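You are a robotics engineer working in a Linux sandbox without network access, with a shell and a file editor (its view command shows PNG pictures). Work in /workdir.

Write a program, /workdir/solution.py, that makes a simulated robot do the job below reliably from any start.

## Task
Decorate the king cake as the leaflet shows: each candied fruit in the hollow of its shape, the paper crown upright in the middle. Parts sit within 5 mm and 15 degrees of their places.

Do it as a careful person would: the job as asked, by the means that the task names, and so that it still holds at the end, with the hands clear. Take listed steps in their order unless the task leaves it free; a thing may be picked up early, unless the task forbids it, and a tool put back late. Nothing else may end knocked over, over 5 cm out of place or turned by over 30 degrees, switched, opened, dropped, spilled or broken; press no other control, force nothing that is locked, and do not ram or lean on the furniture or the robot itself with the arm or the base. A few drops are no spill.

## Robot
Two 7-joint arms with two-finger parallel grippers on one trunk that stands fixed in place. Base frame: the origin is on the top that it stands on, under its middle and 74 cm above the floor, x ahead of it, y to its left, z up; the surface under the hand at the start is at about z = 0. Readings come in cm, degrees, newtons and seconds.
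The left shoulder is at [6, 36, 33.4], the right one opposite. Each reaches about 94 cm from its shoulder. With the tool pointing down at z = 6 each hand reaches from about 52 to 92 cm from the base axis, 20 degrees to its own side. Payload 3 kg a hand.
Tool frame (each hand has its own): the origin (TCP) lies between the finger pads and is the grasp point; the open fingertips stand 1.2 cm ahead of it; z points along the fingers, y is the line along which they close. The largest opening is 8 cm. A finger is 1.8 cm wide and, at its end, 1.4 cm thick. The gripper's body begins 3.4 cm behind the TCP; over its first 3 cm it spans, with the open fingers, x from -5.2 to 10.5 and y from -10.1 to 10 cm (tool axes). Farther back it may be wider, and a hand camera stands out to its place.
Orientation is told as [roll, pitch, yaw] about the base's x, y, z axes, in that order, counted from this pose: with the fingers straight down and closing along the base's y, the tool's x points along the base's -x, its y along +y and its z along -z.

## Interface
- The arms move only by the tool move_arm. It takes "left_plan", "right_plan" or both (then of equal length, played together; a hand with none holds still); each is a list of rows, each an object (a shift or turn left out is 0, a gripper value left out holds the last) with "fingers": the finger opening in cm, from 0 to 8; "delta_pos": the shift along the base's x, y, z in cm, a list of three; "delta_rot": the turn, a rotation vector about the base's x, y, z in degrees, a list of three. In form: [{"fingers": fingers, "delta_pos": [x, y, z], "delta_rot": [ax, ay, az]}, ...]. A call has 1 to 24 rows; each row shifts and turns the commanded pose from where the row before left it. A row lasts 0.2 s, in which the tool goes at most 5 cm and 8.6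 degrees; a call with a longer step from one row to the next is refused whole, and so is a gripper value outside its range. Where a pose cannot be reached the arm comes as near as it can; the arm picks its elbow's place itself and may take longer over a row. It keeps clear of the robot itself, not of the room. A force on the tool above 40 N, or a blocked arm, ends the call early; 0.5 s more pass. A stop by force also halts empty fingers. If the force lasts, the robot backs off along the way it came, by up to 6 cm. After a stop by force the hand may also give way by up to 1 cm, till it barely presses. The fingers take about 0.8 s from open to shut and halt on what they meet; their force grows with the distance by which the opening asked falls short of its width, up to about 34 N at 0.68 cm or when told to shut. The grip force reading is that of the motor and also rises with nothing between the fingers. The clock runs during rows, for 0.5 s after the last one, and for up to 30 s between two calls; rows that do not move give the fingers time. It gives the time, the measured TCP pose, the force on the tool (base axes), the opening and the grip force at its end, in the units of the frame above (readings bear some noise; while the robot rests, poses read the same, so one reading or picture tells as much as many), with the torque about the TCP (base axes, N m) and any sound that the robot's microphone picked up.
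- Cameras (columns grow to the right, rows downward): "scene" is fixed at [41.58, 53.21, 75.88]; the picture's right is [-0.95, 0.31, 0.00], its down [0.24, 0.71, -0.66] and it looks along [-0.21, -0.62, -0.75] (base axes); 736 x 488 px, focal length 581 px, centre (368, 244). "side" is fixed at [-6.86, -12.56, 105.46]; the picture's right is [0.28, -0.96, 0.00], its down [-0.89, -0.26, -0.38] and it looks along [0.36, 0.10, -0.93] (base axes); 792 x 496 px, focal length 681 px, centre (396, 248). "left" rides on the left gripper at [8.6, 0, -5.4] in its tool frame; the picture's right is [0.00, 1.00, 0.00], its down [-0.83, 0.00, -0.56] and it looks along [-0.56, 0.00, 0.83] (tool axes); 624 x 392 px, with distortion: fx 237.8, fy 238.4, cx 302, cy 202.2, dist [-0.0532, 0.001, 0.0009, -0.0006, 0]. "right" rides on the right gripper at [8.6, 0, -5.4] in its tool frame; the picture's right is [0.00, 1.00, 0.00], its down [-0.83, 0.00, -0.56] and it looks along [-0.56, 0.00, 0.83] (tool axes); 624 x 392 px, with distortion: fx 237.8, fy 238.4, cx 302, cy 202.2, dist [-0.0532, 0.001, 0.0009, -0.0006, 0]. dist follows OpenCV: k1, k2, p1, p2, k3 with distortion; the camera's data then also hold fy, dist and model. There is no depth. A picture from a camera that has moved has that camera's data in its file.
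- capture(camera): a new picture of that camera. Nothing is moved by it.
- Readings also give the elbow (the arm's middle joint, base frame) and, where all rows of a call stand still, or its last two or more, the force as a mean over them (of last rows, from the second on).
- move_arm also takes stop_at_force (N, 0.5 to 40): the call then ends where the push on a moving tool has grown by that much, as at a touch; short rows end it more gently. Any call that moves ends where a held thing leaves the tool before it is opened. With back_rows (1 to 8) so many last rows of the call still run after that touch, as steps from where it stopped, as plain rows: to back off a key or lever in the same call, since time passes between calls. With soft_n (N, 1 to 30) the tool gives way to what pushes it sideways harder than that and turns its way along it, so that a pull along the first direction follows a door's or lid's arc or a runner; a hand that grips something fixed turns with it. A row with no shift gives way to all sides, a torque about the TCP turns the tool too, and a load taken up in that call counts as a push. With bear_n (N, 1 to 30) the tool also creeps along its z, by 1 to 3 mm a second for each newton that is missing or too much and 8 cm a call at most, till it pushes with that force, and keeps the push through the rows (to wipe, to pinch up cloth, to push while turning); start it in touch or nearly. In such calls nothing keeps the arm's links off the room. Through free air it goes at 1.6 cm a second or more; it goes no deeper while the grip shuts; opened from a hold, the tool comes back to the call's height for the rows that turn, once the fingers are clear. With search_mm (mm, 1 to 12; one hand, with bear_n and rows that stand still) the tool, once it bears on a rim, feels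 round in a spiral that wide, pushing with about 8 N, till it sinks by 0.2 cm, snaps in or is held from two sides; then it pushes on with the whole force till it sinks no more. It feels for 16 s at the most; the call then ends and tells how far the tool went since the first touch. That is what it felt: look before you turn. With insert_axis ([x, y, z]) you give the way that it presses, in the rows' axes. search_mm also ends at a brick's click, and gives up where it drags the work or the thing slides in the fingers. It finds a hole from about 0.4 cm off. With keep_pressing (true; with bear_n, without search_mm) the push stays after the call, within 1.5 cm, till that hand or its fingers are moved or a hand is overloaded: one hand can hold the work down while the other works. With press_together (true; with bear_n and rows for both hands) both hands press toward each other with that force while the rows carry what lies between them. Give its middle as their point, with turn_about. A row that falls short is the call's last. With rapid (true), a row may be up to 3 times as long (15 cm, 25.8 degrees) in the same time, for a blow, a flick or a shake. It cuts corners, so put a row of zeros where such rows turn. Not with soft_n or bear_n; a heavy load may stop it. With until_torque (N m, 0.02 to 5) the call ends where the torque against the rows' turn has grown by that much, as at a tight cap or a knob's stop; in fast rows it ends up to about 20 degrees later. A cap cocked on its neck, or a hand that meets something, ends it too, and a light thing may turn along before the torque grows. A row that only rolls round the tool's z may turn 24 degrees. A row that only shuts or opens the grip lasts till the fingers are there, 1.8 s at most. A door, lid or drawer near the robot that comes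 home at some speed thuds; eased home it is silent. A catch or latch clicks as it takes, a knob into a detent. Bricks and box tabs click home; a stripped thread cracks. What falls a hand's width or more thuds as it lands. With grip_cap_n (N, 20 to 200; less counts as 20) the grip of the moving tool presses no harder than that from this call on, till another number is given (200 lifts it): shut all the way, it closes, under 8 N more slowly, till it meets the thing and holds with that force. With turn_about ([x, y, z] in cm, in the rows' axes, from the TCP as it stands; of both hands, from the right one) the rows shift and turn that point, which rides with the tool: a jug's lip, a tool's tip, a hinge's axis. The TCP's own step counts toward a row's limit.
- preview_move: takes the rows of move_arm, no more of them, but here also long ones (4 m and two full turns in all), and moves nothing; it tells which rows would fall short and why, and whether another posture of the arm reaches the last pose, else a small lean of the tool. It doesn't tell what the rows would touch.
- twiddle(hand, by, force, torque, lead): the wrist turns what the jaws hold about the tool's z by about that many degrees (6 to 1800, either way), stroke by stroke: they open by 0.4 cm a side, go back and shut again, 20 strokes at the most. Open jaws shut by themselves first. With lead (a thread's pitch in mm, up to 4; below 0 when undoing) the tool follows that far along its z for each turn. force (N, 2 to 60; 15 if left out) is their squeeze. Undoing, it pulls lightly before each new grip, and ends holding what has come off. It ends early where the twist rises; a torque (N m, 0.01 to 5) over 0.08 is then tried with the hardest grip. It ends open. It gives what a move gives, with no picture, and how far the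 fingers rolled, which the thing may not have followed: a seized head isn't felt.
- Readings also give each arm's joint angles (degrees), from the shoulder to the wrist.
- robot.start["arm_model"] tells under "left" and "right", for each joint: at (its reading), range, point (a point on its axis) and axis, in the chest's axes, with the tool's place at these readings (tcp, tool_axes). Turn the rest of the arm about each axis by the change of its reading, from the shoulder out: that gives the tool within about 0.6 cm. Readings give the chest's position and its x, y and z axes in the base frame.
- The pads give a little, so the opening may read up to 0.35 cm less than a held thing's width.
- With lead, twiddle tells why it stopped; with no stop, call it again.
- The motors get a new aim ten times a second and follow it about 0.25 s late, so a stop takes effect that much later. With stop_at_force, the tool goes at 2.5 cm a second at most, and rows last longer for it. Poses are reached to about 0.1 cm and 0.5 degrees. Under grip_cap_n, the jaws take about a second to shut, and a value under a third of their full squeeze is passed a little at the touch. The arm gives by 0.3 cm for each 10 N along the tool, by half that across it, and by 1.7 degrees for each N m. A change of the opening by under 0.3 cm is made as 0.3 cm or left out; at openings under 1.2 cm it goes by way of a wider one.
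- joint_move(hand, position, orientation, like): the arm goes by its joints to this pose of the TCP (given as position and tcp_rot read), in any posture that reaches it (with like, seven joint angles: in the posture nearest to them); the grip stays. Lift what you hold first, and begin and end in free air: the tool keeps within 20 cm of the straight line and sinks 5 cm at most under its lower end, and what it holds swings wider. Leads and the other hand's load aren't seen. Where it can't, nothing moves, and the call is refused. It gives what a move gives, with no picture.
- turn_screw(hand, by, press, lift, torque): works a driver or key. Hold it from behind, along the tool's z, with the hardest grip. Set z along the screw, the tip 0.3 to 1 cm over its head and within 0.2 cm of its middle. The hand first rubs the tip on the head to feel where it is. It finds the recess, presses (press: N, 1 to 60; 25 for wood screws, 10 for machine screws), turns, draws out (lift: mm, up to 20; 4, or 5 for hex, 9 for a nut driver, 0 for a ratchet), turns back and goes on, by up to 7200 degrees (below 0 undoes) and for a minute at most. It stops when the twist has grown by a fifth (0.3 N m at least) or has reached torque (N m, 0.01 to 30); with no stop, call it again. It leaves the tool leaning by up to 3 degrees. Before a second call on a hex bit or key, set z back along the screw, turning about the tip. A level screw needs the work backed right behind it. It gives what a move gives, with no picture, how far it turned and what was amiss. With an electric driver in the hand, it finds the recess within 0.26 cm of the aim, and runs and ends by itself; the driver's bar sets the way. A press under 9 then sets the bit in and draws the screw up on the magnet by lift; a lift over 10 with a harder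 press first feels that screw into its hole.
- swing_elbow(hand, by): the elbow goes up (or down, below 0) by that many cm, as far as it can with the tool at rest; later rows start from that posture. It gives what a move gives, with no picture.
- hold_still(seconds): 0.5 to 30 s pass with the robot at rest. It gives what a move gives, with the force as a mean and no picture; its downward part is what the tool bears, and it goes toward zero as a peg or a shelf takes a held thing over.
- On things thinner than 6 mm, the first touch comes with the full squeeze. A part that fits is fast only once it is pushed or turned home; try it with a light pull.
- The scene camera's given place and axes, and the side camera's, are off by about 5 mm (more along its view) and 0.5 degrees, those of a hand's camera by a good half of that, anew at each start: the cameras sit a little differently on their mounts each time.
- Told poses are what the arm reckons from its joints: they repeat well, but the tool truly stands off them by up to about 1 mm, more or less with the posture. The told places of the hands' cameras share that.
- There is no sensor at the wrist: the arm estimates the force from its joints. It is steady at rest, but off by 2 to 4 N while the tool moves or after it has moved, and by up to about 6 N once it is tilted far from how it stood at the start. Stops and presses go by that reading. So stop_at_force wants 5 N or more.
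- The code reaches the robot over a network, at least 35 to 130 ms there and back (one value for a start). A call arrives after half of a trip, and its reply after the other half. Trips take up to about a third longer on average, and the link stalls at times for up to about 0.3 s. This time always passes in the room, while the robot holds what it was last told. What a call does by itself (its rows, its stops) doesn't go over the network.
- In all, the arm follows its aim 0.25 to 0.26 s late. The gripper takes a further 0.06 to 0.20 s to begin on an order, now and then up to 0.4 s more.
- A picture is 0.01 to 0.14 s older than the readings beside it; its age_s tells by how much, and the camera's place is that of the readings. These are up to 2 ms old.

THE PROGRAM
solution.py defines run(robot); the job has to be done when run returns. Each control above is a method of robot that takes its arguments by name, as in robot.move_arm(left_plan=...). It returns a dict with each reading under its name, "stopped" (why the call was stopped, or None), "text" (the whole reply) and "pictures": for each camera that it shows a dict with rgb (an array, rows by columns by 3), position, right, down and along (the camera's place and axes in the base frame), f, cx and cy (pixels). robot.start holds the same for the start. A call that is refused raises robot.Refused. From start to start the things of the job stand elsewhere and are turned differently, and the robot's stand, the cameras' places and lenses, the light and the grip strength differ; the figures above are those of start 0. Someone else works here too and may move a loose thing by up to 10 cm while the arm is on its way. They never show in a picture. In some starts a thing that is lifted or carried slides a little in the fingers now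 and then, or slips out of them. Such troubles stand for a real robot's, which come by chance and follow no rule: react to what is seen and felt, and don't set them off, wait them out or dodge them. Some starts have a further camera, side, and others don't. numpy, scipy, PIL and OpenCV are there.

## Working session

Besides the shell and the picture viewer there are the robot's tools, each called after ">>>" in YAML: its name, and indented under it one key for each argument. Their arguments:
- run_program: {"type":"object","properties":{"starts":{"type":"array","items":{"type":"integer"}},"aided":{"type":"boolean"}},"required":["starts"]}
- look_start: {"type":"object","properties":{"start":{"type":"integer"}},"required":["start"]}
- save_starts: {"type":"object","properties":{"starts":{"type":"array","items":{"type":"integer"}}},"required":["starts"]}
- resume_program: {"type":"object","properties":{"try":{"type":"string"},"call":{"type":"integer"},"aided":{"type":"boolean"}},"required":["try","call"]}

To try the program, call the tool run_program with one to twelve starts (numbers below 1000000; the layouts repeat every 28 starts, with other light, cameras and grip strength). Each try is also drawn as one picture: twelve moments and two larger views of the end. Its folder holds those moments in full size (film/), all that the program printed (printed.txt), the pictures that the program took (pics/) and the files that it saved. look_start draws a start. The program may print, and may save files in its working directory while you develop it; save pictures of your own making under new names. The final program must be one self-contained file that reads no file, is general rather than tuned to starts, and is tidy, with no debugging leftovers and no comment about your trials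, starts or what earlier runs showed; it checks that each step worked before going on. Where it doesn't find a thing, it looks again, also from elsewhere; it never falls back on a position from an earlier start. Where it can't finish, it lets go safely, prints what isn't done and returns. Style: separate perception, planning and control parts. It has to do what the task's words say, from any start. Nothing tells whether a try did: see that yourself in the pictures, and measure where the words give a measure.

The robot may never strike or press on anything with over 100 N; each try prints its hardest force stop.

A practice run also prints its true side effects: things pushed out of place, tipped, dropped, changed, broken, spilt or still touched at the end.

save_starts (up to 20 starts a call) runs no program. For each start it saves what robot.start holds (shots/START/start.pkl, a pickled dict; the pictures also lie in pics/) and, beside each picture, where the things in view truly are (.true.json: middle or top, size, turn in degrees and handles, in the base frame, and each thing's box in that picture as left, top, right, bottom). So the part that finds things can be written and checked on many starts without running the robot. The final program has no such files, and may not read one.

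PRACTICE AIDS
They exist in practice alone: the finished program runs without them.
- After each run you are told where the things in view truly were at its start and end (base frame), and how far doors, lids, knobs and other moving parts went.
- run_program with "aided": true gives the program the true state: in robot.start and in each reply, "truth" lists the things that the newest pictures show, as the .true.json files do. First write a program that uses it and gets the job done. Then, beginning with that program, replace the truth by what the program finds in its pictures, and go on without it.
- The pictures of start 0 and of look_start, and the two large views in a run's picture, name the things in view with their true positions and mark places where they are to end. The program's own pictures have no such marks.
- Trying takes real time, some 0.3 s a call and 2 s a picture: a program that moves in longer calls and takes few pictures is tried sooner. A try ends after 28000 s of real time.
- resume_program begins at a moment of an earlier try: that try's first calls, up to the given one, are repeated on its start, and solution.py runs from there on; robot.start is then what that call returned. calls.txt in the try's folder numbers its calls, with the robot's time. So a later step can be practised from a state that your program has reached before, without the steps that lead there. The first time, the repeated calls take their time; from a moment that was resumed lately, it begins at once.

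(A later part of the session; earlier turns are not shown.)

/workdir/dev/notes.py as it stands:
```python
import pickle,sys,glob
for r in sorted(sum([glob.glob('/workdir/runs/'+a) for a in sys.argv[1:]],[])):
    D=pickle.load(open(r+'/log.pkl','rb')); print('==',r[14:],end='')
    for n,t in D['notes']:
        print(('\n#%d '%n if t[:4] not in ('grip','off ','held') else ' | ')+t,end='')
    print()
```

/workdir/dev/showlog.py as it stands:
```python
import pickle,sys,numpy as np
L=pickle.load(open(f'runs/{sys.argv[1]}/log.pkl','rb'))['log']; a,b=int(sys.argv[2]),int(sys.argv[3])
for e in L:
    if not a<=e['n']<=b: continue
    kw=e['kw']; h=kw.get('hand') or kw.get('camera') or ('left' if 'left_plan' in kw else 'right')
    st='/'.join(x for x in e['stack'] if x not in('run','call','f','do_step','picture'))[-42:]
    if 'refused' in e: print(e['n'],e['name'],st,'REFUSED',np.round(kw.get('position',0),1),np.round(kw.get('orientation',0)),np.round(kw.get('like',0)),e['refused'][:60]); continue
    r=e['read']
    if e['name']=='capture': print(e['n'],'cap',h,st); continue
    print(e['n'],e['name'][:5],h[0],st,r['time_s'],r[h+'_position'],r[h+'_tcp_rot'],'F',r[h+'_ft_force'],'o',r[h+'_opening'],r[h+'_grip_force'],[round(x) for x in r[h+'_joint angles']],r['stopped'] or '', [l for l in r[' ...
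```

>>> run_program:
  starts: [74,107,80,81,82,83,93,95,105,84,85,86]
  aided: true

```text
start 74: the program ran to its end; ended at 602 s after 385 calls; force stops 0; side effects: none; picture: runs/034_start74/film.png
truly, at the start (base frame, cm): candied orange middle [21.6, 33.6, 1.2], turned 17.0 degrees; candied cherry middle [25.8, -21.1, 1.4], turned -25.0 degrees; candied pumpkin strip middle [27.4, 27.2, 1.1], turned 9.0 degrees; candied fig middle [38.3, -17.0, 1.8], turned -35.0 degrees; candied orange middle [31.4, -22.3, 1.2], turned 10.0 degrees; candied cherry middle [32.8, 33.7, 1.4], turned 19.0 degrees; candied pumpkin strip middle [26.9, -14.5, 1.1], turned 13.0 degrees; candied fig middle [21.1, 27.2, 1.8], turned -15.0 degrees; candied orange middle [32.9, 27.0, 1.2], turned -16.0 degrees; candied cherry middle [27.2, 33.5, 1.4], turned -2.0 degrees; candied pumpkin strip middle [37.1, -23.4, 1.1], turned -34.0 degrees; candied fig middle [32.8, -15.7, 1.8], turned 6.0 degrees; paper crown middle [24.2, -39.5, 2.0], turned -84.0 degrees; leaflet middle [57.8, -0.4, 13.3], turned -89.0 degrees; fruit dish middle [31.9, -18.9, 0.6], turned -101.0 degrees
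truly, at the end (base frame, cm): candied orange middle [20.5, 6.9, 5.6], turned 0.0 degrees; candied cherry middle [35.7, 2.8, 5.8], turned -24.0 degrees; candied pumpkin strip middle [24.6, 14.0, 5.6], turned -60.0 degrees; candied fig middle [28.7, -1.2, 6.2], turned -4.0 degrees; candied orange middle [32.9, -0.3, 5.6], turned 120.0 degrees; candied cherry middle [21.6, 2.8, 5.8], turned -57.0 degrees; candied pumpkin strip middle [24.6, -0.2, 5.6], turned 60.0 degrees; candied fig middle [21.6, 11.0, 6.2], turned -18.0 degrees; candied orange middle [32.9, 14.0, 5.6], turned -119.0 degrees; candied cherry middle [28.7, 15.2, 5.8], turned -46.0 degrees; candied pumpkin strip middle [36.9, 7.0, 5.6], turned 1.0 degrees; candied fig middle [35.9, 11.0, 6.2], turned 82.0 degrees; paper crown middle [28.7, 7.0, 2.4], turned -164.0 degrees; leaflet middle [52.0, 84.0, 13.3], turned -90.0 degrees; fruit dish middle [31.9, -18.9, 0.6], turned -101.0 degrees
#55 examined orange True 0.07 0.02
#140 Trying again: the right hand has lost its part.
#208 Trying again: joint_move was refused: it found no way there; nothing moved.
#214 Trying again: joint_move was refused: it found no way there; nothing moved.
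#221 Trying again: joint_move was refused: it found no way there; nothing moved.
#226 Trying again: joint_move was refused: it found no way there; nothing moved.
#232 Trying again: joint_move was refused: it found no way there; nothing moved.
#239 Trying again: joint_move was refused: it found no way there; nothing moved.
#243 Trying again: joint_move was refused: it found no way there; nothing moved.
#247 Trying again: joint_move was refused: it found no way there; nothing moved.
#385 The cake is decorated.
#385 pics 128 cpu 172 sim 602.1

start 107: the program ran to its end; ended at 493 s after 338 calls; force stops 0; side effects: none; picture: runs/034_start107/film.png
truly, at the start (base frame, cm): candied orange middle [22.0, 32.3, 1.2], turned -13.0 degrees; candied cherry middle [27.6, -33.6, 1.4], turned -3.0 degrees; candied pumpkin strip middle [23.8, 23.7, 1.1], turned -21.0 degrees; candied fig middle [37.7, -25.1, 1.8], turned -13.0 degrees; candied orange middle [33.3, -32.6, 1.2], turned 33.0 degrees; candied cherry middle [31.7, 26.8, 1.4], turned -10.0 degrees; candied pumpkin strip middle [26.1, -27.1, 1.1], turned 35.0 degrees; candied fig middle [18.4, 26.9, 1.8], turned -45.0 degrees; candied orange middle [28.4, 20.9, 1.2], turned -46.0 degrees; candied cherry middle [26.8, 29.3, 1.4], turned -31.0 degrees; candied pumpkin strip middle [39.0, -31.5, 1.1], turned -11.0 degrees; candied fig middle [32.0, -26.0, 1.8], turned 28.0 degrees; paper crown middle [3.1, -12.6, 2.0], turned -156.0 degrees; leaflet middle [57.4, 5.8, 13.3], turned -93.0 degrees; fruit dish middle [32.4, -29.3, 0.6], turned -78.0 degrees
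truly, at the end (base frame, cm): candied orange middle [20.5, -3.0, 5.6], turned 1.0 degrees; candied cherry middle [35.8, -7.1, 5.8], turned 26.0 degrees; candied pumpkin strip middle [24.6, 4.2, 5.6], turned -59.0 degrees; candied fig middle [28.7, -11.1, 6.2], turned 4.0 degrees; candied orange middle [32.7, 4.0, 5.6], turned 60.0 degrees; candied cherry middle [21.7, -7.3, 5.8], turned -57.0 degrees; candied pumpkin strip middle [37.0, -3.0, 5.6], turned 0.0 degrees; candied fig middle [21.6, 1.0, 6.2], turned -71.0 degrees; candied orange middle [32.9, -10.3, 5.6], turned -66.0 degrees; candied cherry middle [28.6, 5.2, 5.8], turned -61.0 degrees; candied pumpkin strip middle [24.6, -10.1, 5.6], turned 60.0 degrees; candied fig middle [35.8, 1.1, 6.2], turned 58.0 degrees; paper crown middle [28.7, -3.0, 2.4], turned -68.0 degrees; cinnamon shaker middle [29.7, 50.5, 4.1], turned -90.0 degrees; silver sieve middle [29.2, 60.0, 1.2], turned -90.0 degrees; leaflet middle [52.1, 74.0, 13.3], turned -90.0 degrees
#73 examined orange True 0.11 0.09
#310 Trying again: the paper crown has slipped out of the fingers.
#338 The cake is decorated.
#338 pics 126 cpu 95 sim 493.4

start 80: the program ran to its end; ended at 379 s after 278 calls; force stops 0; side effects: none; picture: runs/034_start80/film.png
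truly, at the start (base frame, cm): candied orange middle [20.3, 11.6, 1.2], turned 17.0 degrees; candied cherry middle [33.2, -45.2, 1.4], turned -17.0 degrees; candied pumpkin strip middle [26.1, 5.1, 1.1], turned 9.0 degrees; candied fig middle [45.1, -39.4, 1.8], turned -26.0 degrees; candied orange middle [39.0, -45.6, 1.2], turned 19.0 degrees; candied cherry middle [31.5, 11.7, 1.4], turned 19.0 degrees; candied pumpkin strip middle [33.4, -38.5, 1.1], turned 21.0 degrees; candied fig middle [19.9, 5.2, 1.8], turned -15.0 degrees; candied orange middle [31.6, 5.0, 1.2], turned -16.0 degrees; candied cherry middle [26.0, 11.4, 1.4], turned -2.0 degrees; candied pumpkin strip middle [44.8, -45.8, 1.1], turned -25.0 degrees; candied fig middle [39.4, -38.8, 1.8], turned 15.0 degrees; paper crown middle [23.1, -58.7, 2.0], turned 21.0 degrees; leaflet middle [62.2, -20.4, 13.3], turned -92.0 degrees; fruit dish middle [39.0, -42.2, 0.6], turned -92.0 degrees; king cake middle [33.7, -18.0, 2.8], turned -90.0 degrees
truly, at the end (base frame, cm): candied orange middle [37.8, -25.1, 5.6], turned -61.0 degrees; candied cherry middle [26.7, -22.1, 5.8], turned 44.0 degrees; candied pumpkin strip middle [29.6, -11.0, 5.6], turned -60.0 degrees; candied fig middle [40.8, -13.9, 6.2], turned 34.0 degrees; candied orange middle [37.8, -10.9, 5.6], turned 62.0 degrees; candied cherry middle [40.7, -22.1, 5.8], turned -25.0 degrees; candied pumpkin strip middle [29.6, -25.0, 5.6], turned 60.0 degrees; candied fig middle [26.6, -13.9, 6.2], turned 59.0 degrees; candied orange middle [25.5, -18.0, 5.6], turned 0.0 degrees; candied cherry middle [33.7, -9.8, 5.8], turned -30.0 degrees; candied pumpkin strip middle [42.0, -18.0, 5.6], turned 0.0 degrees; candied fig middle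 [33.7, -26.1, 6.2], turned 15.0 degrees; paper crown middle [33.8, -18.0, 2.4], turned 106.0 degrees; cinnamon shaker middle [34.7, 35.5, 4.1], turned -90.0 degrees; leaflet middle [57.0, 59.0, 13.3], turned -90.0 degrees; silver sieve middle [34.2, 45.0, 1.2], turned -90.0 degrees
#278 The cake is decorated.
#278 pics 108 cpu 44 sim 379.2

start 81: the program ran to its end; ended at 389 s after 305 calls; force stops 0; side effects: none; picture: runs/034_start81/film.png
truly, at the start (base frame, cm): candied orange middle [22.3, 24.0, 1.2], turned 9.0 degrees; candied cherry middle [31.2, -39.4, 1.4], turned -14.0 degrees; candied pumpkin strip middle [27.1, 16.8, 1.1], turned 0.0 degrees; candied fig middle [42.8, -33.0, 1.8], turned -24.0 degrees; candied orange middle [37.0, -39.5, 1.2], turned 21.0 degrees; candied cherry middle [33.4, 22.5, 1.4], turned 11.0 degrees; candied pumpkin strip middle [31.1, -32.6, 1.1], turned 24.0 degrees; candied fig middle [20.9, 17.8, 1.8], turned -24.0 degrees; candied orange middle [32.5, 15.8, 1.2], turned -24.0 degrees; candied cherry middle [27.8, 23.1, 1.4], turned -10.0 degrees; candied pumpkin strip middle [42.8, -39.5, 1.1], turned -23.0 degrees; candied fig middle [37.1, -32.7, 1.8], turned 17.0 degrees; paper crown middle [38.5, -54.8, 2.0], turned 33.0 degrees; leaflet middle [60.1, -8.3, 13.3], turned -89.0 degrees; fruit dish middle [36.8, -36.1, 0.6], turned -90.0 degrees; king cake middle [33.7, -8.0, 2.8], turned -90.0 degrees
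truly, at the end (base frame, cm): candied orange middle [25.5, -8.1, 5.6], turned 6.0 degrees; candied cherry middle [26.6, -12.2, 5.8], turned 60.0 degrees; candied pumpkin strip middle [29.6, -1.0, 5.6], turned -60.0 degrees; candied fig middle [40.8, -3.9, 6.2], turned 13.0 degrees; candied orange middle [37.7, -0.9, 5.6], turned 65.0 degrees; candied cherry middle [40.9, -12.1, 5.8], turned -46.0 degrees; candied pumpkin strip middle [29.5, -15.2, 5.6], turned 60.0 degrees; candied fig middle [26.6, -4.0, 6.2], turned -39.0 degrees; candied orange middle [37.8, -15.2, 5.6], turned -59.0 degrees; candied cherry middle [33.6, 0.2, 5.8], turned -42.0 degrees; candied pumpkin strip middle [41.9, -8.1, 5.6], turned 0.0 degrees; candied fig middle [33.7, -16.3, 6.2], turned 31.0 degrees; paper crown middle [33.6, -8.1, 2.4], turned 104.0 degrees; leaflet middle [57.1, 69.0, 13.3], turned -90.0 degrees; cinnamon shaker middle [34.7, 45.5, 4.1], turned -90.0 degrees; silver sieve middle [34.2, 55.0, 1.2], turned -90.0 degrees
#277 Trying again: the right hand has lost its part.
#305 The cake is decorated.
#305 pics 113 cpu 47 sim 388.7

start 82: the program ran to its end; ended at 386 s after 283 calls; force stops 0; side effects: none; picture: runs/034_start82/film.png
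truly, at the start (base frame, cm): candied orange middle [25.7, 30.7, 1.2], turned 30.0 degrees; candied cherry middle [28.3, -25.7, 1.4], turned -11.0 degrees; candied pumpkin strip middle [32.8, 25.7, 1.1], turned 21.0 degrees; candied fig middle [39.4, -18.6, 1.8], turned -20.0 degrees; candied orange middle [34.0, -25.4, 1.2], turned 25.0 degrees; candied cherry middle [36.6, 33.3, 1.4], turned 32.0 degrees; candied pumpkin strip middle [27.7, -19.0, 1.1], turned 28.0 degrees; candied fig middle [26.7, 24.4, 1.8], turned -2.0 degrees; candied orange middle [38.2, 26.8, 1.2], turned -3.0 degrees; candied cherry middle [31.3, 31.8, 1.4], turned 11.0 degrees; candied pumpkin strip middle [39.8, -25.1, 1.1], turned -19.0 degrees; candied fig middle [33.7, -18.7, 1.8], turned 21.0 degrees; paper crown middle [49.7, -37.4, 2.0], turned 135.0 degrees; leaflet middle [63.1, -2.9, 13.3], turned -90.0 degrees; fruit dish middle [31.9, 28.7, 0.6], turned -78.0 degrees; king cake middle [33.7, 2.0, 2.8], turned -90.0 degrees
truly, at the end (base frame, cm): candied orange middle [25.5, 2.0, 5.6], turned 1.0 degrees; candied cherry middle [40.8, -2.0, 5.8], turned 18.0 degrees; candied pumpkin strip middle [29.7, 9.0, 5.6], turned -60.0 degrees; candied fig middle [33.8, -6.2, 6.2], turned -4.0 degrees; candied orange middle [37.8, 9.1, 5.6], turned 61.0 degrees; candied cherry middle [33.7, 10.2, 5.8], turned 1.0 degrees; candied pumpkin strip middle [41.9, 2.0, 5.6], turned 0.0 degrees; candied fig middle [26.6, 6.0, 6.2], turned -32.0 degrees; candied orange middle [37.9, -5.1, 5.6], turned -63.0 degrees; candied cherry middle [26.7, -2.1, 5.8], turned -32.0 degrees; candied pumpkin strip middle [29.6, -5.2, 5.6], turned 60.0 degrees; candied fig middle [40.9, 6.0, 6.2],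 turned 36.0 degrees; paper crown middle [33.9, 2.0, 2.4], turned -165.0 degrees; cinnamon shaker middle [34.7, 55.5, 4.1], turned -90.0 degrees; silver sieve middle [34.2, 65.0, 1.2], turned -90.0 degrees; leaflet middle [57.1, 79.0, 13.3], turned -90.0 degrees
#282 examined orange True 0.18 0.06
#283 The cake is decorated.
#283 pics 109 cpu 50 sim 386.2

start 83: the program ran to its end; ended at 360 s after 290 calls; force stops 0; side effects: none; picture: runs/034_start83/film.png
truly, at the start (base frame, cm): candied orange middle [34.0, 32.4, 1.2], turned 3.0 degrees; candied cherry middle [23.3, -30.0, 1.4], turned -24.0 degrees; candied pumpkin strip middle [38.0, 24.6, 1.1], turned -6.0 degrees; candied fig middle [35.8, -25.7, 1.8], turned -34.0 degrees; candied orange middle [29.0, -31.1, 1.2], turned 12.0 degrees; candied cherry middle [44.9, 29.6, 1.4], turned 5.0 degrees; candied pumpkin strip middle [24.3, -23.3, 1.1], turned 14.0 degrees; candied fig middle [32.0, 26.3, 1.8], turned -30.0 degrees; candied orange middle [43.3, 23.1, 1.2], turned -30.0 degrees; candied cherry middle [39.4, 30.8, 1.4], turned -16.0 degrees; candied pumpkin strip middle [34.7, -32.0, 1.1], turned -32.0 degrees; candied fig middle [30.2, -24.4, 1.8], turned 7.0 degrees; paper crown middle [50.0, -30.7, 2.0], turned 109.0 degrees; leaflet middle [63.2, -2.1, 13.3], turned -90.0 degrees; fruit dish middle [38.6, 27.8, 0.6], turned -105.0 degrees; king cake middle [33.7, 2.0, 2.8], turned -90.0 degrees
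truly, at the end (base frame, cm): candied orange middle [25.5, 2.0, 5.6], turned 1.0 degrees; candied cherry middle [40.7, -2.2, 5.8], turned -38.0 degrees; candied pumpkin strip middle [29.6, 9.0, 5.6], turned -60.0 degrees; candied fig middle [26.6, 6.1, 6.2], turned -3.0 degrees; candied orange middle [37.7, 9.1, 5.6], turned 60.0 degrees; candied cherry middle [26.5, -2.2, 5.8], turned -39.0 degrees; candied pumpkin strip middle [41.9, 1.9, 5.6], turned 0.0 degrees; candied fig middle [40.7, 6.1, 6.2], turned -46.0 degrees; candied orange middle [37.7, -5.2, 5.6], turned -59.0 degrees; candied cherry middle [33.7, 10.2, 5.8], turned -61.0 degrees; candied pumpkin strip middle [29.5, -5.1, 5.6], turned 60.0 degrees; candied fig middle [33.7, -6.1, 6.2], turned 27.0 degrees; paper crown middle [33.6, 1.9, 2.4], turned 164.0 degrees; cinnamon shaker middle [34.7, 55.5, 4.1], turned -90.0 degrees; leaflet middle [57.0, 79.0, 13.3], turned -90.0 degrees; silver sieve middle [34.2, 65.0, 1.2], turned -90.0 degrees
#267 Trying again: the paper crown has slipped out of the fingers.
#290 The cake is decorated.
#290 pics 113 cpu 47 sim 359.9

start 93: the program ran to its end; ended at 353 s after 279 calls; force stops 0; side effects: none; picture: runs/034_start93/film.png
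truly, at the start (base frame, cm): candied orange middle [28.4, -7.9, 1.2], turned 9.0 degrees; candied cherry middle [26.7, -71.6, 1.4], turned 3.0 degrees; candied pumpkin strip middle [33.3, -15.1, 1.1], turned 1.0 degrees; candied fig middle [35.8, -62.1, 1.8], turned -7.0 degrees; candied orange middle [32.2, -70.0, 1.2], turned 38.0 degrees; candied cherry middle [39.5, -9.3, 1.4], turned 12.0 degrees; candied pumpkin strip middle [24.5, -65.2, 1.1], turned 41.0 degrees; candied fig middle [27.1, -14.2, 1.8], turned -23.0 degrees; candied orange middle [38.7, -16.0, 1.2], turned -23.0 degrees; candied cherry middle [34.0, -8.8, 1.4], turned -9.0 degrees; candied pumpkin strip middle [37.8, -68.3, 1.1], turned -5.0 degrees; candied fig middle [30.3, -63.5, 1.8], turned 34.0 degrees; paper crown middle [14.9, -84.7, 2.0], turned 12.0 degrees; king cake middle [33.7, -38.0, 2.8], turned -90.0 degrees; leaflet middle [60.4, -33.7, 13.3], turned -93.0 degrees; fruit dish middle [33.5, -11.9, 0.6], turned -98.0 degrees
truly, at the end (base frame, cm): candied orange middle [37.8, -30.8, 5.6], turned 61.0 degrees; candied cherry middle [26.6, -42.1, 5.8], turned 18.0 degrees; candied pumpkin strip middle [29.6, -45.1, 5.6], turned 60.0 degrees; candied fig middle [40.8, -33.8, 6.2], turned 9.0 degrees; candied orange middle [25.5, -38.0, 5.6], turned -1.0 degrees; candied cherry middle [40.8, -42.0, 5.8], turned -32.0 degrees; candied pumpkin strip middle [29.5, -30.9, 5.6], turned 120.0 degrees; candied fig middle [26.6, -33.9, 6.2], turned -25.0 degrees; candied orange middle [37.9, -45.1, 5.6], turned -60.0 degrees; candied cherry middle [33.6, -29.8, 5.8], turned -10.0 degrees; candied pumpkin strip middle [41.9, -38.0, 5.6], turned 0.0 degrees; candied fig middle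 [33.8, -46.2, 6.2], turned 79.0 degrees; paper crown middle [33.6, -38.1, 2.4], turned -28.0 degrees; leaflet middle [57.1, 39.0, 13.3], turned -90.0 degrees; cinnamon shaker middle [34.7, 15.5, 4.1], turned -90.0 degrees; silver sieve middle [34.2, 25.0, 1.2], turned -90.0 degrees
#279 The cake is decorated.
#279 pics 108 cpu 43 sim 353.0

start 95: the program ran to its end; ended at 389 s after 292 calls; force stops 0; side effects: none; picture: runs/034_start95/film.png
truly, at the start (base frame, cm): candied orange middle [30.3, -9.8, 1.2], turned 45.0 degrees; candied cherry middle [16.6, -65.7, 1.4], turned -38.0 degrees; candied pumpkin strip middle [38.5, -12.8, 1.1], turned 37.0 degrees; candied fig middle [29.8, -64.6, 1.8], turned -48.0 degrees; candied orange middle [21.9, -68.1, 1.2], turned -3.0 degrees; candied cherry middle [40.1, -4.4, 1.4], turned 48.0 degrees; candied pumpkin strip middle [19.2, -59.5, 1.1], turned 0.0 degrees; candied fig middle [32.9, -15.7, 1.8], turned 13.0 degrees; candied orange middle [43.4, -10.3, 1.2], turned 13.0 degrees; candied cherry middle [35.3, -7.3, 1.4], turned 27.0 degrees; candied pumpkin strip middle [27.2, -70.5, 1.1], turned -47.0 degrees; candied fig middle [24.7, -62.0, 1.8], turned -7.0 degrees; paper crown middle [54.8, -73.2, 2.0], turned 37.0 degrees; fruit dish middle [23.1, -65.0, 0.6], turned -114.0 degrees; fruit dish middle [36.8, -10.1, 0.6], turned -62.0 degrees; cinnamon shaker middle [34.7, 15.5, 4.1], turned -90.0 degrees
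truly, at the end (base frame, cm): candied orange middle [37.9, -30.9, 5.6], turned 60.0 degrees; candied cherry middle [26.6, -42.1, 5.8], turned 28.0 degrees; candied pumpkin strip middle [42.0, -38.0, 5.6], turned 0.0 degrees; candied fig middle [26.6, -33.9, 6.2], turned 41.0 degrees; candied orange middle [25.5, -38.0, 5.6], turned 0.0 degrees; candied cherry middle [40.8, -42.2, 5.8], turned -14.0 degrees; candied pumpkin strip middle [29.6, -45.2, 5.6], turned 60.0 degrees; candied fig middle [40.8, -33.9, 6.2], turned -1.0 degrees; candied orange middle [37.9, -45.2, 5.6], turned -61.0 degrees; candied cherry middle [33.7, -29.8, 5.8], turned 26.0 degrees; candied pumpkin strip middle [29.5, -30.8, 5.6], turned -60.0 degrees; candied fig middle [33.7, -46.2, 6.2], turned 52.0 degrees; paper crown middle [33.6, -38.0, 2.4], turned 60.0 degrees; leaflet middle [57.1, 39.0, 13.3], turned -90.0 degrees; silver sieve middle [34.2, 25.0, 1.2], turned -90.0 degrees; cinnamon shaker middle [34.7, 15.5, 4.1], turned -90.0 degrees
#76 examined orange True 0.17 0.02
#266 examined orange True 0.02 0.01
#291 examined orange True 0.01 0.0
#292 The cake is decorated.
#292 pics 112 cpu 47 sim 388.6

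start 105: the program ran to its end; ended at 344 s after 289 calls; force stops 0; side effects: none; picture: runs/034_start105/film.png
truly, at the start (base frame, cm): candied orange middle [29.3, -13.6, 1.2], turned 2.0 degrees; candied cherry middle [23.8, -76.9, 1.4], turned -7.0 degrees; candied pumpkin strip middle [33.2, -21.4, 1.1], turned -7.0 degrees; candied fig middle [34.4, -69.0, 1.8], turned -16.0 degrees; candied orange middle [29.5, -76.2, 1.2], turned 29.0 degrees; candied cherry middle [40.2, -16.5, 1.4], turned 4.0 degrees; candied pumpkin strip middle [22.7, -70.2, 1.1], turned 32.0 degrees; candied fig middle [27.2, -19.7, 1.8], turned -31.0 degrees; candied orange middle [38.4, -23.0, 1.2], turned -31.0 degrees; candied cherry middle [34.7, -15.3, 1.4], turned -17.0 degrees; candied pumpkin strip middle [35.3, -75.4, 1.1], turned -15.0 degrees; candied fig middle [28.7, -69.5, 1.8], turned 25.0 degrees; paper crown middle [12.1, -80.4, 2.0], turned -6.0 degrees; cinnamon shaker middle [34.7, 5.5, 4.1], turned -90.0 degrees; fruit dish middle [28.9, -72.8, 0.6], turned -82.0 degrees; fruit dish middle [33.9, -18.3, 0.6], turned -106.0 degrees
truly, at the end (base frame, cm): candied orange middle [37.8, -40.9, 5.6], turned 60.0 degrees; candied cherry middle [26.7, -52.3, 5.8], turned 8.0 degrees; candied pumpkin strip middle [29.5, -40.9, 5.6], turned -60.0 degrees; candied fig middle [26.5, -44.0, 6.2], turned -31.0 degrees; candied orange middle [37.9, -55.2, 5.6], turned 120.0 degrees; candied cherry middle [40.9, -52.0, 5.8], turned -55.0 degrees; candied pumpkin strip middle [29.6, -55.2, 5.6], turned 60.0 degrees; candied fig middle [40.7, -43.9, 6.2], turned -83.0 degrees; candied orange middle [25.4, -48.1, 5.6], turned 1.0 degrees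; candied cherry middle [33.7, -39.9, 5.8], turned -60.0 degrees; candied pumpkin strip middle [41.8, -48.0, 5.6], turned 0.0 degrees; candied fig middle [33.7, -56.2, 6.2], turned 40.0 degrees; paper crown middle [33.9, -48.1, 2.4], turned 45.0 degrees; leaflet middle [57.1, 29.0, 13.3], turned -90.0 degrees; shaker caddy middle [29.2, 29.0, 1.9], turned -90.0 degrees; silver sieve middle [34.2, 15.0, 1.2], turned -90.0 degrees
#43 examined orange True 0.11 0.01
#69 Trying again: the orange is not where it was.
#289 The cake is decorated.
#289 pics 116 cpu 42 sim 344.0

start 84: the program ran to its end; ended at 436 s after 315 calls; force stops 0; side effects: none; picture: runs/034_start84/film.png
truly, at the start (base frame, cm): candied orange middle [25.5, 19.3, 1.2], turned 29.0 degrees; candied cherry middle [29.9, -40.5, 1.4], turned -3.0 degrees; candied pumpkin strip middle [32.5, 14.2, 1.1], turned 21.0 degrees; candied fig middle [40.0, -31.9, 1.8], turned -13.0 degrees; candied orange middle [35.6, -39.4, 1.2], turned 33.0 degrees; candied cherry middle [36.5, 21.8, 1.4], turned 31.0 degrees; candied pumpkin strip middle [28.4, -33.9, 1.1], turned 35.0 degrees; candied fig middle [26.4, 13.0, 1.8], turned -3.0 degrees; candied orange middle [37.9, 15.2, 1.2], turned -4.0 degrees; candied cherry middle [31.1, 20.4, 1.4], turned 11.0 degrees; candied pumpkin strip middle [41.3, -38.3, 1.1], turned -11.0 degrees; candied fig middle [34.3, -32.8, 1.8], turned 28.0 degrees; paper crown middle [19.9, -57.4, 2.0], turned 5.0 degrees; leaflet middle [61.4, -4.1, 13.3], turned -94.0 degrees; king cake middle [33.7, -8.0, 2.8], turned -90.0 degrees; fruit dish middle [31.7, 17.3, 0.6], turned -78.0 degrees
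truly, at the end (base frame, cm): candied orange middle [25.5, -8.1, 5.6], turned -1.0 degrees; candied cherry middle [26.8, -12.0, 5.8], turned 60.0 degrees; candied pumpkin strip middle [29.7, -1.0, 5.6], turned -60.0 degrees; candied fig middle [26.6, -3.9, 6.2], turned 77.0 degrees; candied orange middle [37.8, -0.9, 5.6], turned 60.0 degrees; candied cherry middle [33.6, 0.2, 5.8], turned 0.0 degrees; candied pumpkin strip middle [29.6, -15.2, 5.6], turned 60.0 degrees; candied fig middle [40.8, -3.9, 6.2], turned -47.0 degrees; candied orange middle [37.8, -15.1, 5.6], turned -61.0 degrees; candied cherry middle [40.8, -12.2, 5.8], turned -36.0 degrees; candied pumpkin strip middle [41.9, -8.0, 5.6], turned 0.0 degrees; candied fig middle [33.6, -16.2, 6.2], turned 59.0 degrees; paper crown middle [33.8, -8.1, 2.4], turned -15.0 degrees; leaflet middle [57.0, 69.0, 13.3], turned -90.0 degrees; cinnamon shaker middle [34.7, 45.5, 4.1], turned -90.0 degrees; silver sieve middle [34.2, 55.0, 1.2], turned -90.0 degrees
#75 examined orange True 0.08 0.03
#198 Trying again: the fig is not where it was.
#315 The cake is decorated.
#315 pics 119 cpu 63 sim 436.0

start 85: the program ran to its end; ended at 385 s after 291 calls; force stops 0; side effects: none; picture: runs/034_start85/film.png
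truly, at the start (base frame, cm): candied orange middle [20.3, 22.9, 1.2], turned 3.0 degrees; candied cherry middle [22.2, -36.5, 1.4], turned -18.0 degrees; candied pumpkin strip middle [24.3, 15.2, 1.1], turned -6.0 degrees; candied fig middle [34.2, -30.9, 1.8], turned -28.0 degrees; candied orange middle [28.0, -36.9, 1.2], turned 17.0 degrees; candied cherry middle [31.2, 20.2, 1.4], turned 5.0 degrees; candied pumpkin strip middle [22.5, -29.7, 1.1], turned 20.0 degrees; candied fig middle [18.3, 16.9, 1.8], turned -30.0 degrees; candied orange middle [29.6, 13.7, 1.2], turned -30.0 degrees; candied cherry middle [25.7, 21.4, 1.4], turned -16.0 degrees; candied pumpkin strip middle [33.8, -37.3, 1.1], turned -26.0 degrees; candied fig middle [28.5, -30.2, 1.8], turned 13.0 degrees; paper crown middle [39.9, -49.4, 2.0], turned 37.0 degrees; leaflet middle [59.0, -12.0, 13.3], turned -89.0 degrees; fruit dish middle [28.0, -33.6, 0.6], turned -93.0 degrees; king cake middle [33.7, -8.0, 2.8], turned -90.0 degrees
truly, at the end (base frame, cm): candied orange middle [25.5, -8.0, 5.6], turned 0.0 degrees; candied cherry middle [26.6, -12.2, 5.8], turned 44.0 degrees; candied pumpkin strip middle [42.0, -7.9, 5.6], turned 0.0 degrees; candied fig middle [33.7, -16.2, 6.2], turned -12.0 degrees; candied orange middle [37.7, -0.8, 5.6], turned 60.0 degrees; candied cherry middle [40.8, -11.9, 5.8], turned -41.0 degrees; candied pumpkin strip middle [29.6, -0.8, 5.6], turned -60.0 degrees; candied fig middle [26.5, -3.8, 6.2], turned -30.0 degrees; candied orange middle [37.9, -15.0, 5.6], turned -59.0 degrees; candied cherry middle [33.7, 0.2, 5.8], turned -45.0 degrees; candied pumpkin strip middle [29.6, -15.1, 5.6], turned 60.0 degrees; candied fig middle [40.9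, -3.9, 6.2], turned 88.0 degrees; paper crown middle [33.8, -8.0, 2.4], turned 104.0 degrees; leaflet middle [57.0, 69.0, 13.3], turned -90.0 degrees; screw ring middle [25.2, 54.5, 0.7], turned 90.0 degrees; fruit dish middle [28.0, -33.6, 0.6], turned -93.0 degrees
#77 examined orange True 0.06 0.01
#290 examined orange True 0.05 0.01
#291 The cake is decorated.
#291 pics 110 cpu 49 sim 384.9

start 86: the program ran to its end; ended at 442 s after 313 calls; force stops 0; side effects: none; picture: runs/034_start86/film.png
truly, at the start (base frame, cm): candied orange middle [32.0, 39.1, 1.2], turned 3.0 degrees; candied cherry middle [17.0, -20.7, 1.4], turned -31.0 degrees; candied pumpkin strip middle [36.1, 31.4, 1.1], turned -6.0 degrees; candied fig middle [29.9, -18.0, 1.8], turned -41.0 degrees; candied orange middle [22.4, -22.5, 1.2], turned 4.0 degrees; candied cherry middle [42.9, 36.5, 1.4], turned 5.0 degrees; candied pumpkin strip middle [18.8, -14.2, 1.1], turned 7.0 degrees; candied fig middle [30.0, 33.0, 1.8], turned -29.0 degrees; candied orange middle [41.4, 30.0, 1.2], turned -30.0 degrees; candied cherry middle [37.5, 37.6, 1.4], turned -16.0 degrees; candied pumpkin strip middle [28.0, -24.2, 1.1], turned -40.0 degrees; candied fig middle [24.5, -16.0, 1.8], turned 0.0 degrees; paper crown middle [26.8, -40.7, 2.0], turned -1.0 degrees; leaflet middle [61.7, 8.6, 13.3], turned -93.0 degrees; fruit dish middle [36.7, 34.6, 0.6], turned -105.0 degrees; king cake middle [33.7, 7.0, 2.8], turned -90.0 degrees
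truly, at the end (base frame, cm): candied orange middle [37.8, -0.1, 5.6], turned -62.0 degrees; candied cherry middle [26.6, 2.8, 5.8], turned -75.0 degrees; candied pumpkin strip middle [29.6, -0.2, 5.6], turned 60.0 degrees; candied fig middle [40.7, 11.1, 6.2], turned -11.0 degrees; candied orange middle [25.5, 6.9, 5.6], turned -1.0 degrees; candied cherry middle [40.9, 2.9, 5.8], turned -43.0 degrees; candied pumpkin strip middle [29.5, 14.1, 5.6], turned -60.0 degrees; candied fig middle [26.5, 11.1, 6.2], turned -89.0 degrees; candied orange middle [37.7, 14.1, 5.6], turned -119.0 degrees; candied cherry middle [33.7, 15.1, 5.8], turned -61.0 degrees; candied pumpkin strip middle [42.0, 7.1, 5.6], turned 1.0 degrees; candied fig middle [33.8, -1.2, 6.2], turned -30.0 degrees; paper crown middle [33.6, 6.9, 2.4], turned 30.0 degrees; cinnamon shaker middle [34.7, 60.5, 4.1], turned -90.0 degrees; leaflet middle [57.1, 84.0, 13.3], turned -90.0 degrees; brown cap middle [25.2, 61.0, 0.8], turned 90.0 degrees
#81 Trying again: the orange is not where it was.
#313 The cake is decorated.
#313 pics 118 cpu 67 sim 441.8
```

```bash
cd /workdir; ls runs/034_start74; python3 dev/showlog.py 034_start107 306 312 | cut -c1-250; python3 dev/showlog.py 034_start83 263 269 | cut -c1-250; python3 dev/showlog.py 034_start81 274 279 | cut -c1-250;  python3 dev/showlog.py 034_start74 137 142 | cut -c1-250; cd dev; python3 notes.py 034_start74 | cut -c1-150 | sed -n 8,40p
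```

```text
calls.txt
film
film.png
log.pkl
pics
printed.txt
solution.py
306 move_ l /carry_out/pick_up/grip_gently/set_fingers 447.2 [28.66, -27.75, 4.5] [0.0, -20.0, -105.2] F [-0.5, -0.2, 0.3] o 5.22 23.4 [46, 46, 23, 108, -11, 14, -35]  
307 move_ l corate/carry_out/pick_up/move/arrive/drive 447.8 [28.65, -27.72, 4.9] [0.0, -20.0, -105.2] F [-1.0, -0.1, 0.0] o 5.34 0.6 [46, 45, 24, 108, -10, 15, -35] stopped in row 1 (left hand): the held thing left the tool; the commanded pose is no
308 move_ l corate/carry_out/pick_up/move/arrive/drive 449.7 [28.7, -27.78, 12.81] [0.0, -20.1, -105.2] F [-0.4, 0.5, -0.1] o 5.34 0.1 [42, 36, 28, 111, -8, 22, -35]  
309 cap left decorate/carry_out/pick_up/look
310 hold_ r te/carry_out/pick_up/check_load/is_holding 451.0 [39.83, -48.29, 36.04] [-0.1, 0.0, -110.0] F [0.9, 0.9, -0.8] o 5.88 0.1 [-20, -35, 0, 148, 0, 67, 90]  
311 joint l k_from/park/travel/swing/joint_move/arrive 452.6 [49.49, -7.61, 27.81] [-1.9, -10.6, -51.9] F [-0.2, 0.9, -0.4] o 5.34 0.0 [22, 11, 24, 117, -2, 43, -7]  
312 joint l k_from/park/travel/swing/joint_move/arrive 455.6 [37.13, 54.03, 36.02] [0.0, 0.3, 120.1] F [0.3, 0.6, -0.9] o 5.34 0.0 [-31, -35, 1, 148, 1, 67, 89]  
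263 cap right decorate/carry_out/pick_up/look
264 move_ r /carry_out/pick_up/grip_gently/set_fingers 325.7 [49.8, -30.71, 3.95] [0.0, 0.1, -176.4] F [1.8, -0.5, -0.5] o 5.38 1.5 [6, 20, 1, 147, -1, 13, -176]  
265 move_ r corate/carry_out/pick_up/move/arrive/drive 327.3 [49.78, -30.72, 12.82] [0.0, 0.1, -176.4] F [2.2, 1.5, -1.6] o 5.31 0.1 [4, 5, 2, 149, 0, 26, -176]  
266 cap right decorate/carry_out/pick_up/look
267 hold_ r te/carry_out/pick_up/check_load/is_holding 328.6 [49.8, -30.72, 12.79] [0.0, 0.1, -176.4] F [2.3, 1.5, -1.3] o 5.31 0.0 [4, 5, 2, 149, 0, 26, -176]  
268 joint r t/look_from/travel/swing/joint_move/arrive 334.6 [51.57, -33.73, 17.59] [0.2, 23.5, -59.8] F [1.8, 0.5, -1.0] o 5.31 0.0 [-2, 6, -1, 136, 24, 55, 40]  
269 cap right e/search/look_round/look_at/look_from/look
274 move_ r /carry_out/pick_up/grip_gently/set_fingers 347.8 [38.39, -54.8, 3.91] [0.1, -0.2, -120.0] F [0.9, 0.8, -0.1] o 5.43 2.7 [-28, 15, -1, 159, 2, 6, 89]  
275 move_ r corate/carry_out/pick_up/move/arrive/drive 348.6 [38.44, -54.81, 7.49] [0.2, -0.2, -120.0] F [0.2, -1.7, -1.0] o 5.35 3.5 [-27, 7, -3, 160, 1, 13, 89] stopped in row 3 (right hand): the held thing left the tool; the commanded pose is now 
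276 move_ r corate/carry_out/pick_up/move/arrive/drive 349.2 [38.4, -54.78, 8.41] [0.1, -0.2, -119.9] F [-0.8, 0.1, -1.4] o 6.23 0.1 [-27, 5, -3, 160, 0, 14, 90] stopped in row 1 (right hand): the held thing left the tool; the commanded pose is now t
277 hold_ r e/carry_out/pick_up/move/arrive/is_holding 350.4 [38.39, -54.79, 8.41] [0.1, -0.2, -120.0] F [-0.7, 0.0, -1.3] o 5.31 0.0 [-27, 5, -3, 160, 0, 14, 90]  
278 move_ r decorate/recover/rise/move/arrive/drive 351.2 [38.38, -54.74, 10.62] [0.1, -0.2, -120.0] F [0.5, -0.5, -0.8] o 5.31 0.1 [-27, 0, -4, 161, 0, 19, 90]  
279 cap right decorate/recover/look
137 cap right decorate/carry_out/pick_up/look
138 move_ r /carry_out/pick_up/grip_gently/set_fingers 193.3 [37.22, -23.54, 2.16] [0.2, 10.0, -33.5] F [1.8, 0.7, 2.5] o 1.43 5.4 [27, 16, -1, 158, 41, 14, 19]  
139 move_ r corate/carry_out/pick_up/move/arrive/drive 194.6 [37.21, -23.52, 9.06] [0.2, 9.9, -33.5] F [0.4, 0.6, -0.5] o 1.15 0.0 [31, 0, -10, 163, 21, 24, 36] stopped in row 5 (right hand): the held thing left the tool; the commanded pose is now th
140 hold_ r e/carry_out/pick_up/move/arrive/is_holding 195.9 [37.21, -23.53, 9.05] [0.2, 10.0, -33.5] F [0.7, 0.3, 0.5] o 1.15 0.0 [31, 0, -10, 163, 21, 24, 36]  
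141 move_ r decorate/recover/rise/move/arrive/drive 196.8 [37.19, -23.53, 10.58] [0.2, 9.9, -33.5] F [-0.2, 0.4, 0.8] o 1.15 0.1 [31, -3, -10, 164, 17, 27, 38]  
142 cap right decorate/recover/look
#110 pumpki l+0 c2 [ 26.98 -14.38] | grip 1.43 6.4N | off [-0.04  0.    0.  ] 2
#128 pumpki r+10 c2 [ 37.2  -23.46] | grip 1.43 5.4N
#140 Trying again: the right hand has lost its part. | held None
#146 pumpki r+10 c2 [ 37.19 -23.47] | grip 1.43 6.1N | off [0.04 0.03 0.  ] 2
#164 fig r+0 c1 [ 38.4  -17.09] | grip 2.6 7.7N | off [ 0.06 -0.09  0.  ] 0
#182 fig r+10 c2 [ 32.87 -15.68] | grip 2.64 7.3N | off [ 0.23 -0.14  0.  ] 0
#200 fig l+30 c13 [21.16 27.24]
#208 Trying again: joint_move was refused: it found no way there; nothing moved.
#209 fig l+30 c17 [21.16 27.24]
#214 Trying again: joint_move was refused: it found no way there; nothing moved.
#215 fig l+30 c18 [21.16 27.24]
#221 Trying again: joint_move was refused: it found no way there; nothing moved.
#221 fig l+30 c18 [21.16 27.24]
#226 Trying again: joint_move was refused: it found no way there; nothing moved.
#226 fig l+30 c18 [21.16 27.24]
#232 Trying again: joint_move was refused: it found no way there; nothing moved.
#232 fig>spot l+42 c19 [21.16 27.24]
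#239 Trying again: joint_move was refused: it found no way there; nothing moved.
#239 fig>spot l+30 c22 [21.16 27.24]
#243 Trying again: joint_move was refused: it found no way there; nothing moved.
#244 fig>spot l-10 c29 [21.16 27.24]
#247 Trying again: joint_move was refused: it found no way there; nothing moved.
#247 cherry l+10 c3 [ 25.83 -21.08] | grip 1.98 7.3N | off [-0.1   0.07  0.  ] 0
#266 cherry l+20 c4 [32.84 33.83] | grip 1.95 6.9N | off [0. 0. 0.] 0
#284 cherry l+30 c6 [27.24 33.55] | grip 1.95 7.5N | off [0. 0. 0.] 0
#304 fig>spot l+0 c36 [21.13 27.2 ] | grip 2.64 8.6N | off [-0.07 -0.04  0.  ] 0
#324 fig l-20 c3 [ 28.67 -18.09] | grip 2.6 7.3N | held [ 0.23 -0.    0.34] | held [-0.09 -0.   -0.12] | off [ 0.   -0.08  0.  ] 0
#342 paper >spot r+42 c8 [ 24.32 -39.56] | grip 5.42 2.3N | off [ 0.06 -0.01  0.  ] 0
#362 paper  l+30 c11 [28.8  31.94] | grip 5.36 1.5N | off [-0.04  0.04  0.  ] 0
#385 The cake is decorated.
#385 pics 128 cpu 172 sim 602.1
```

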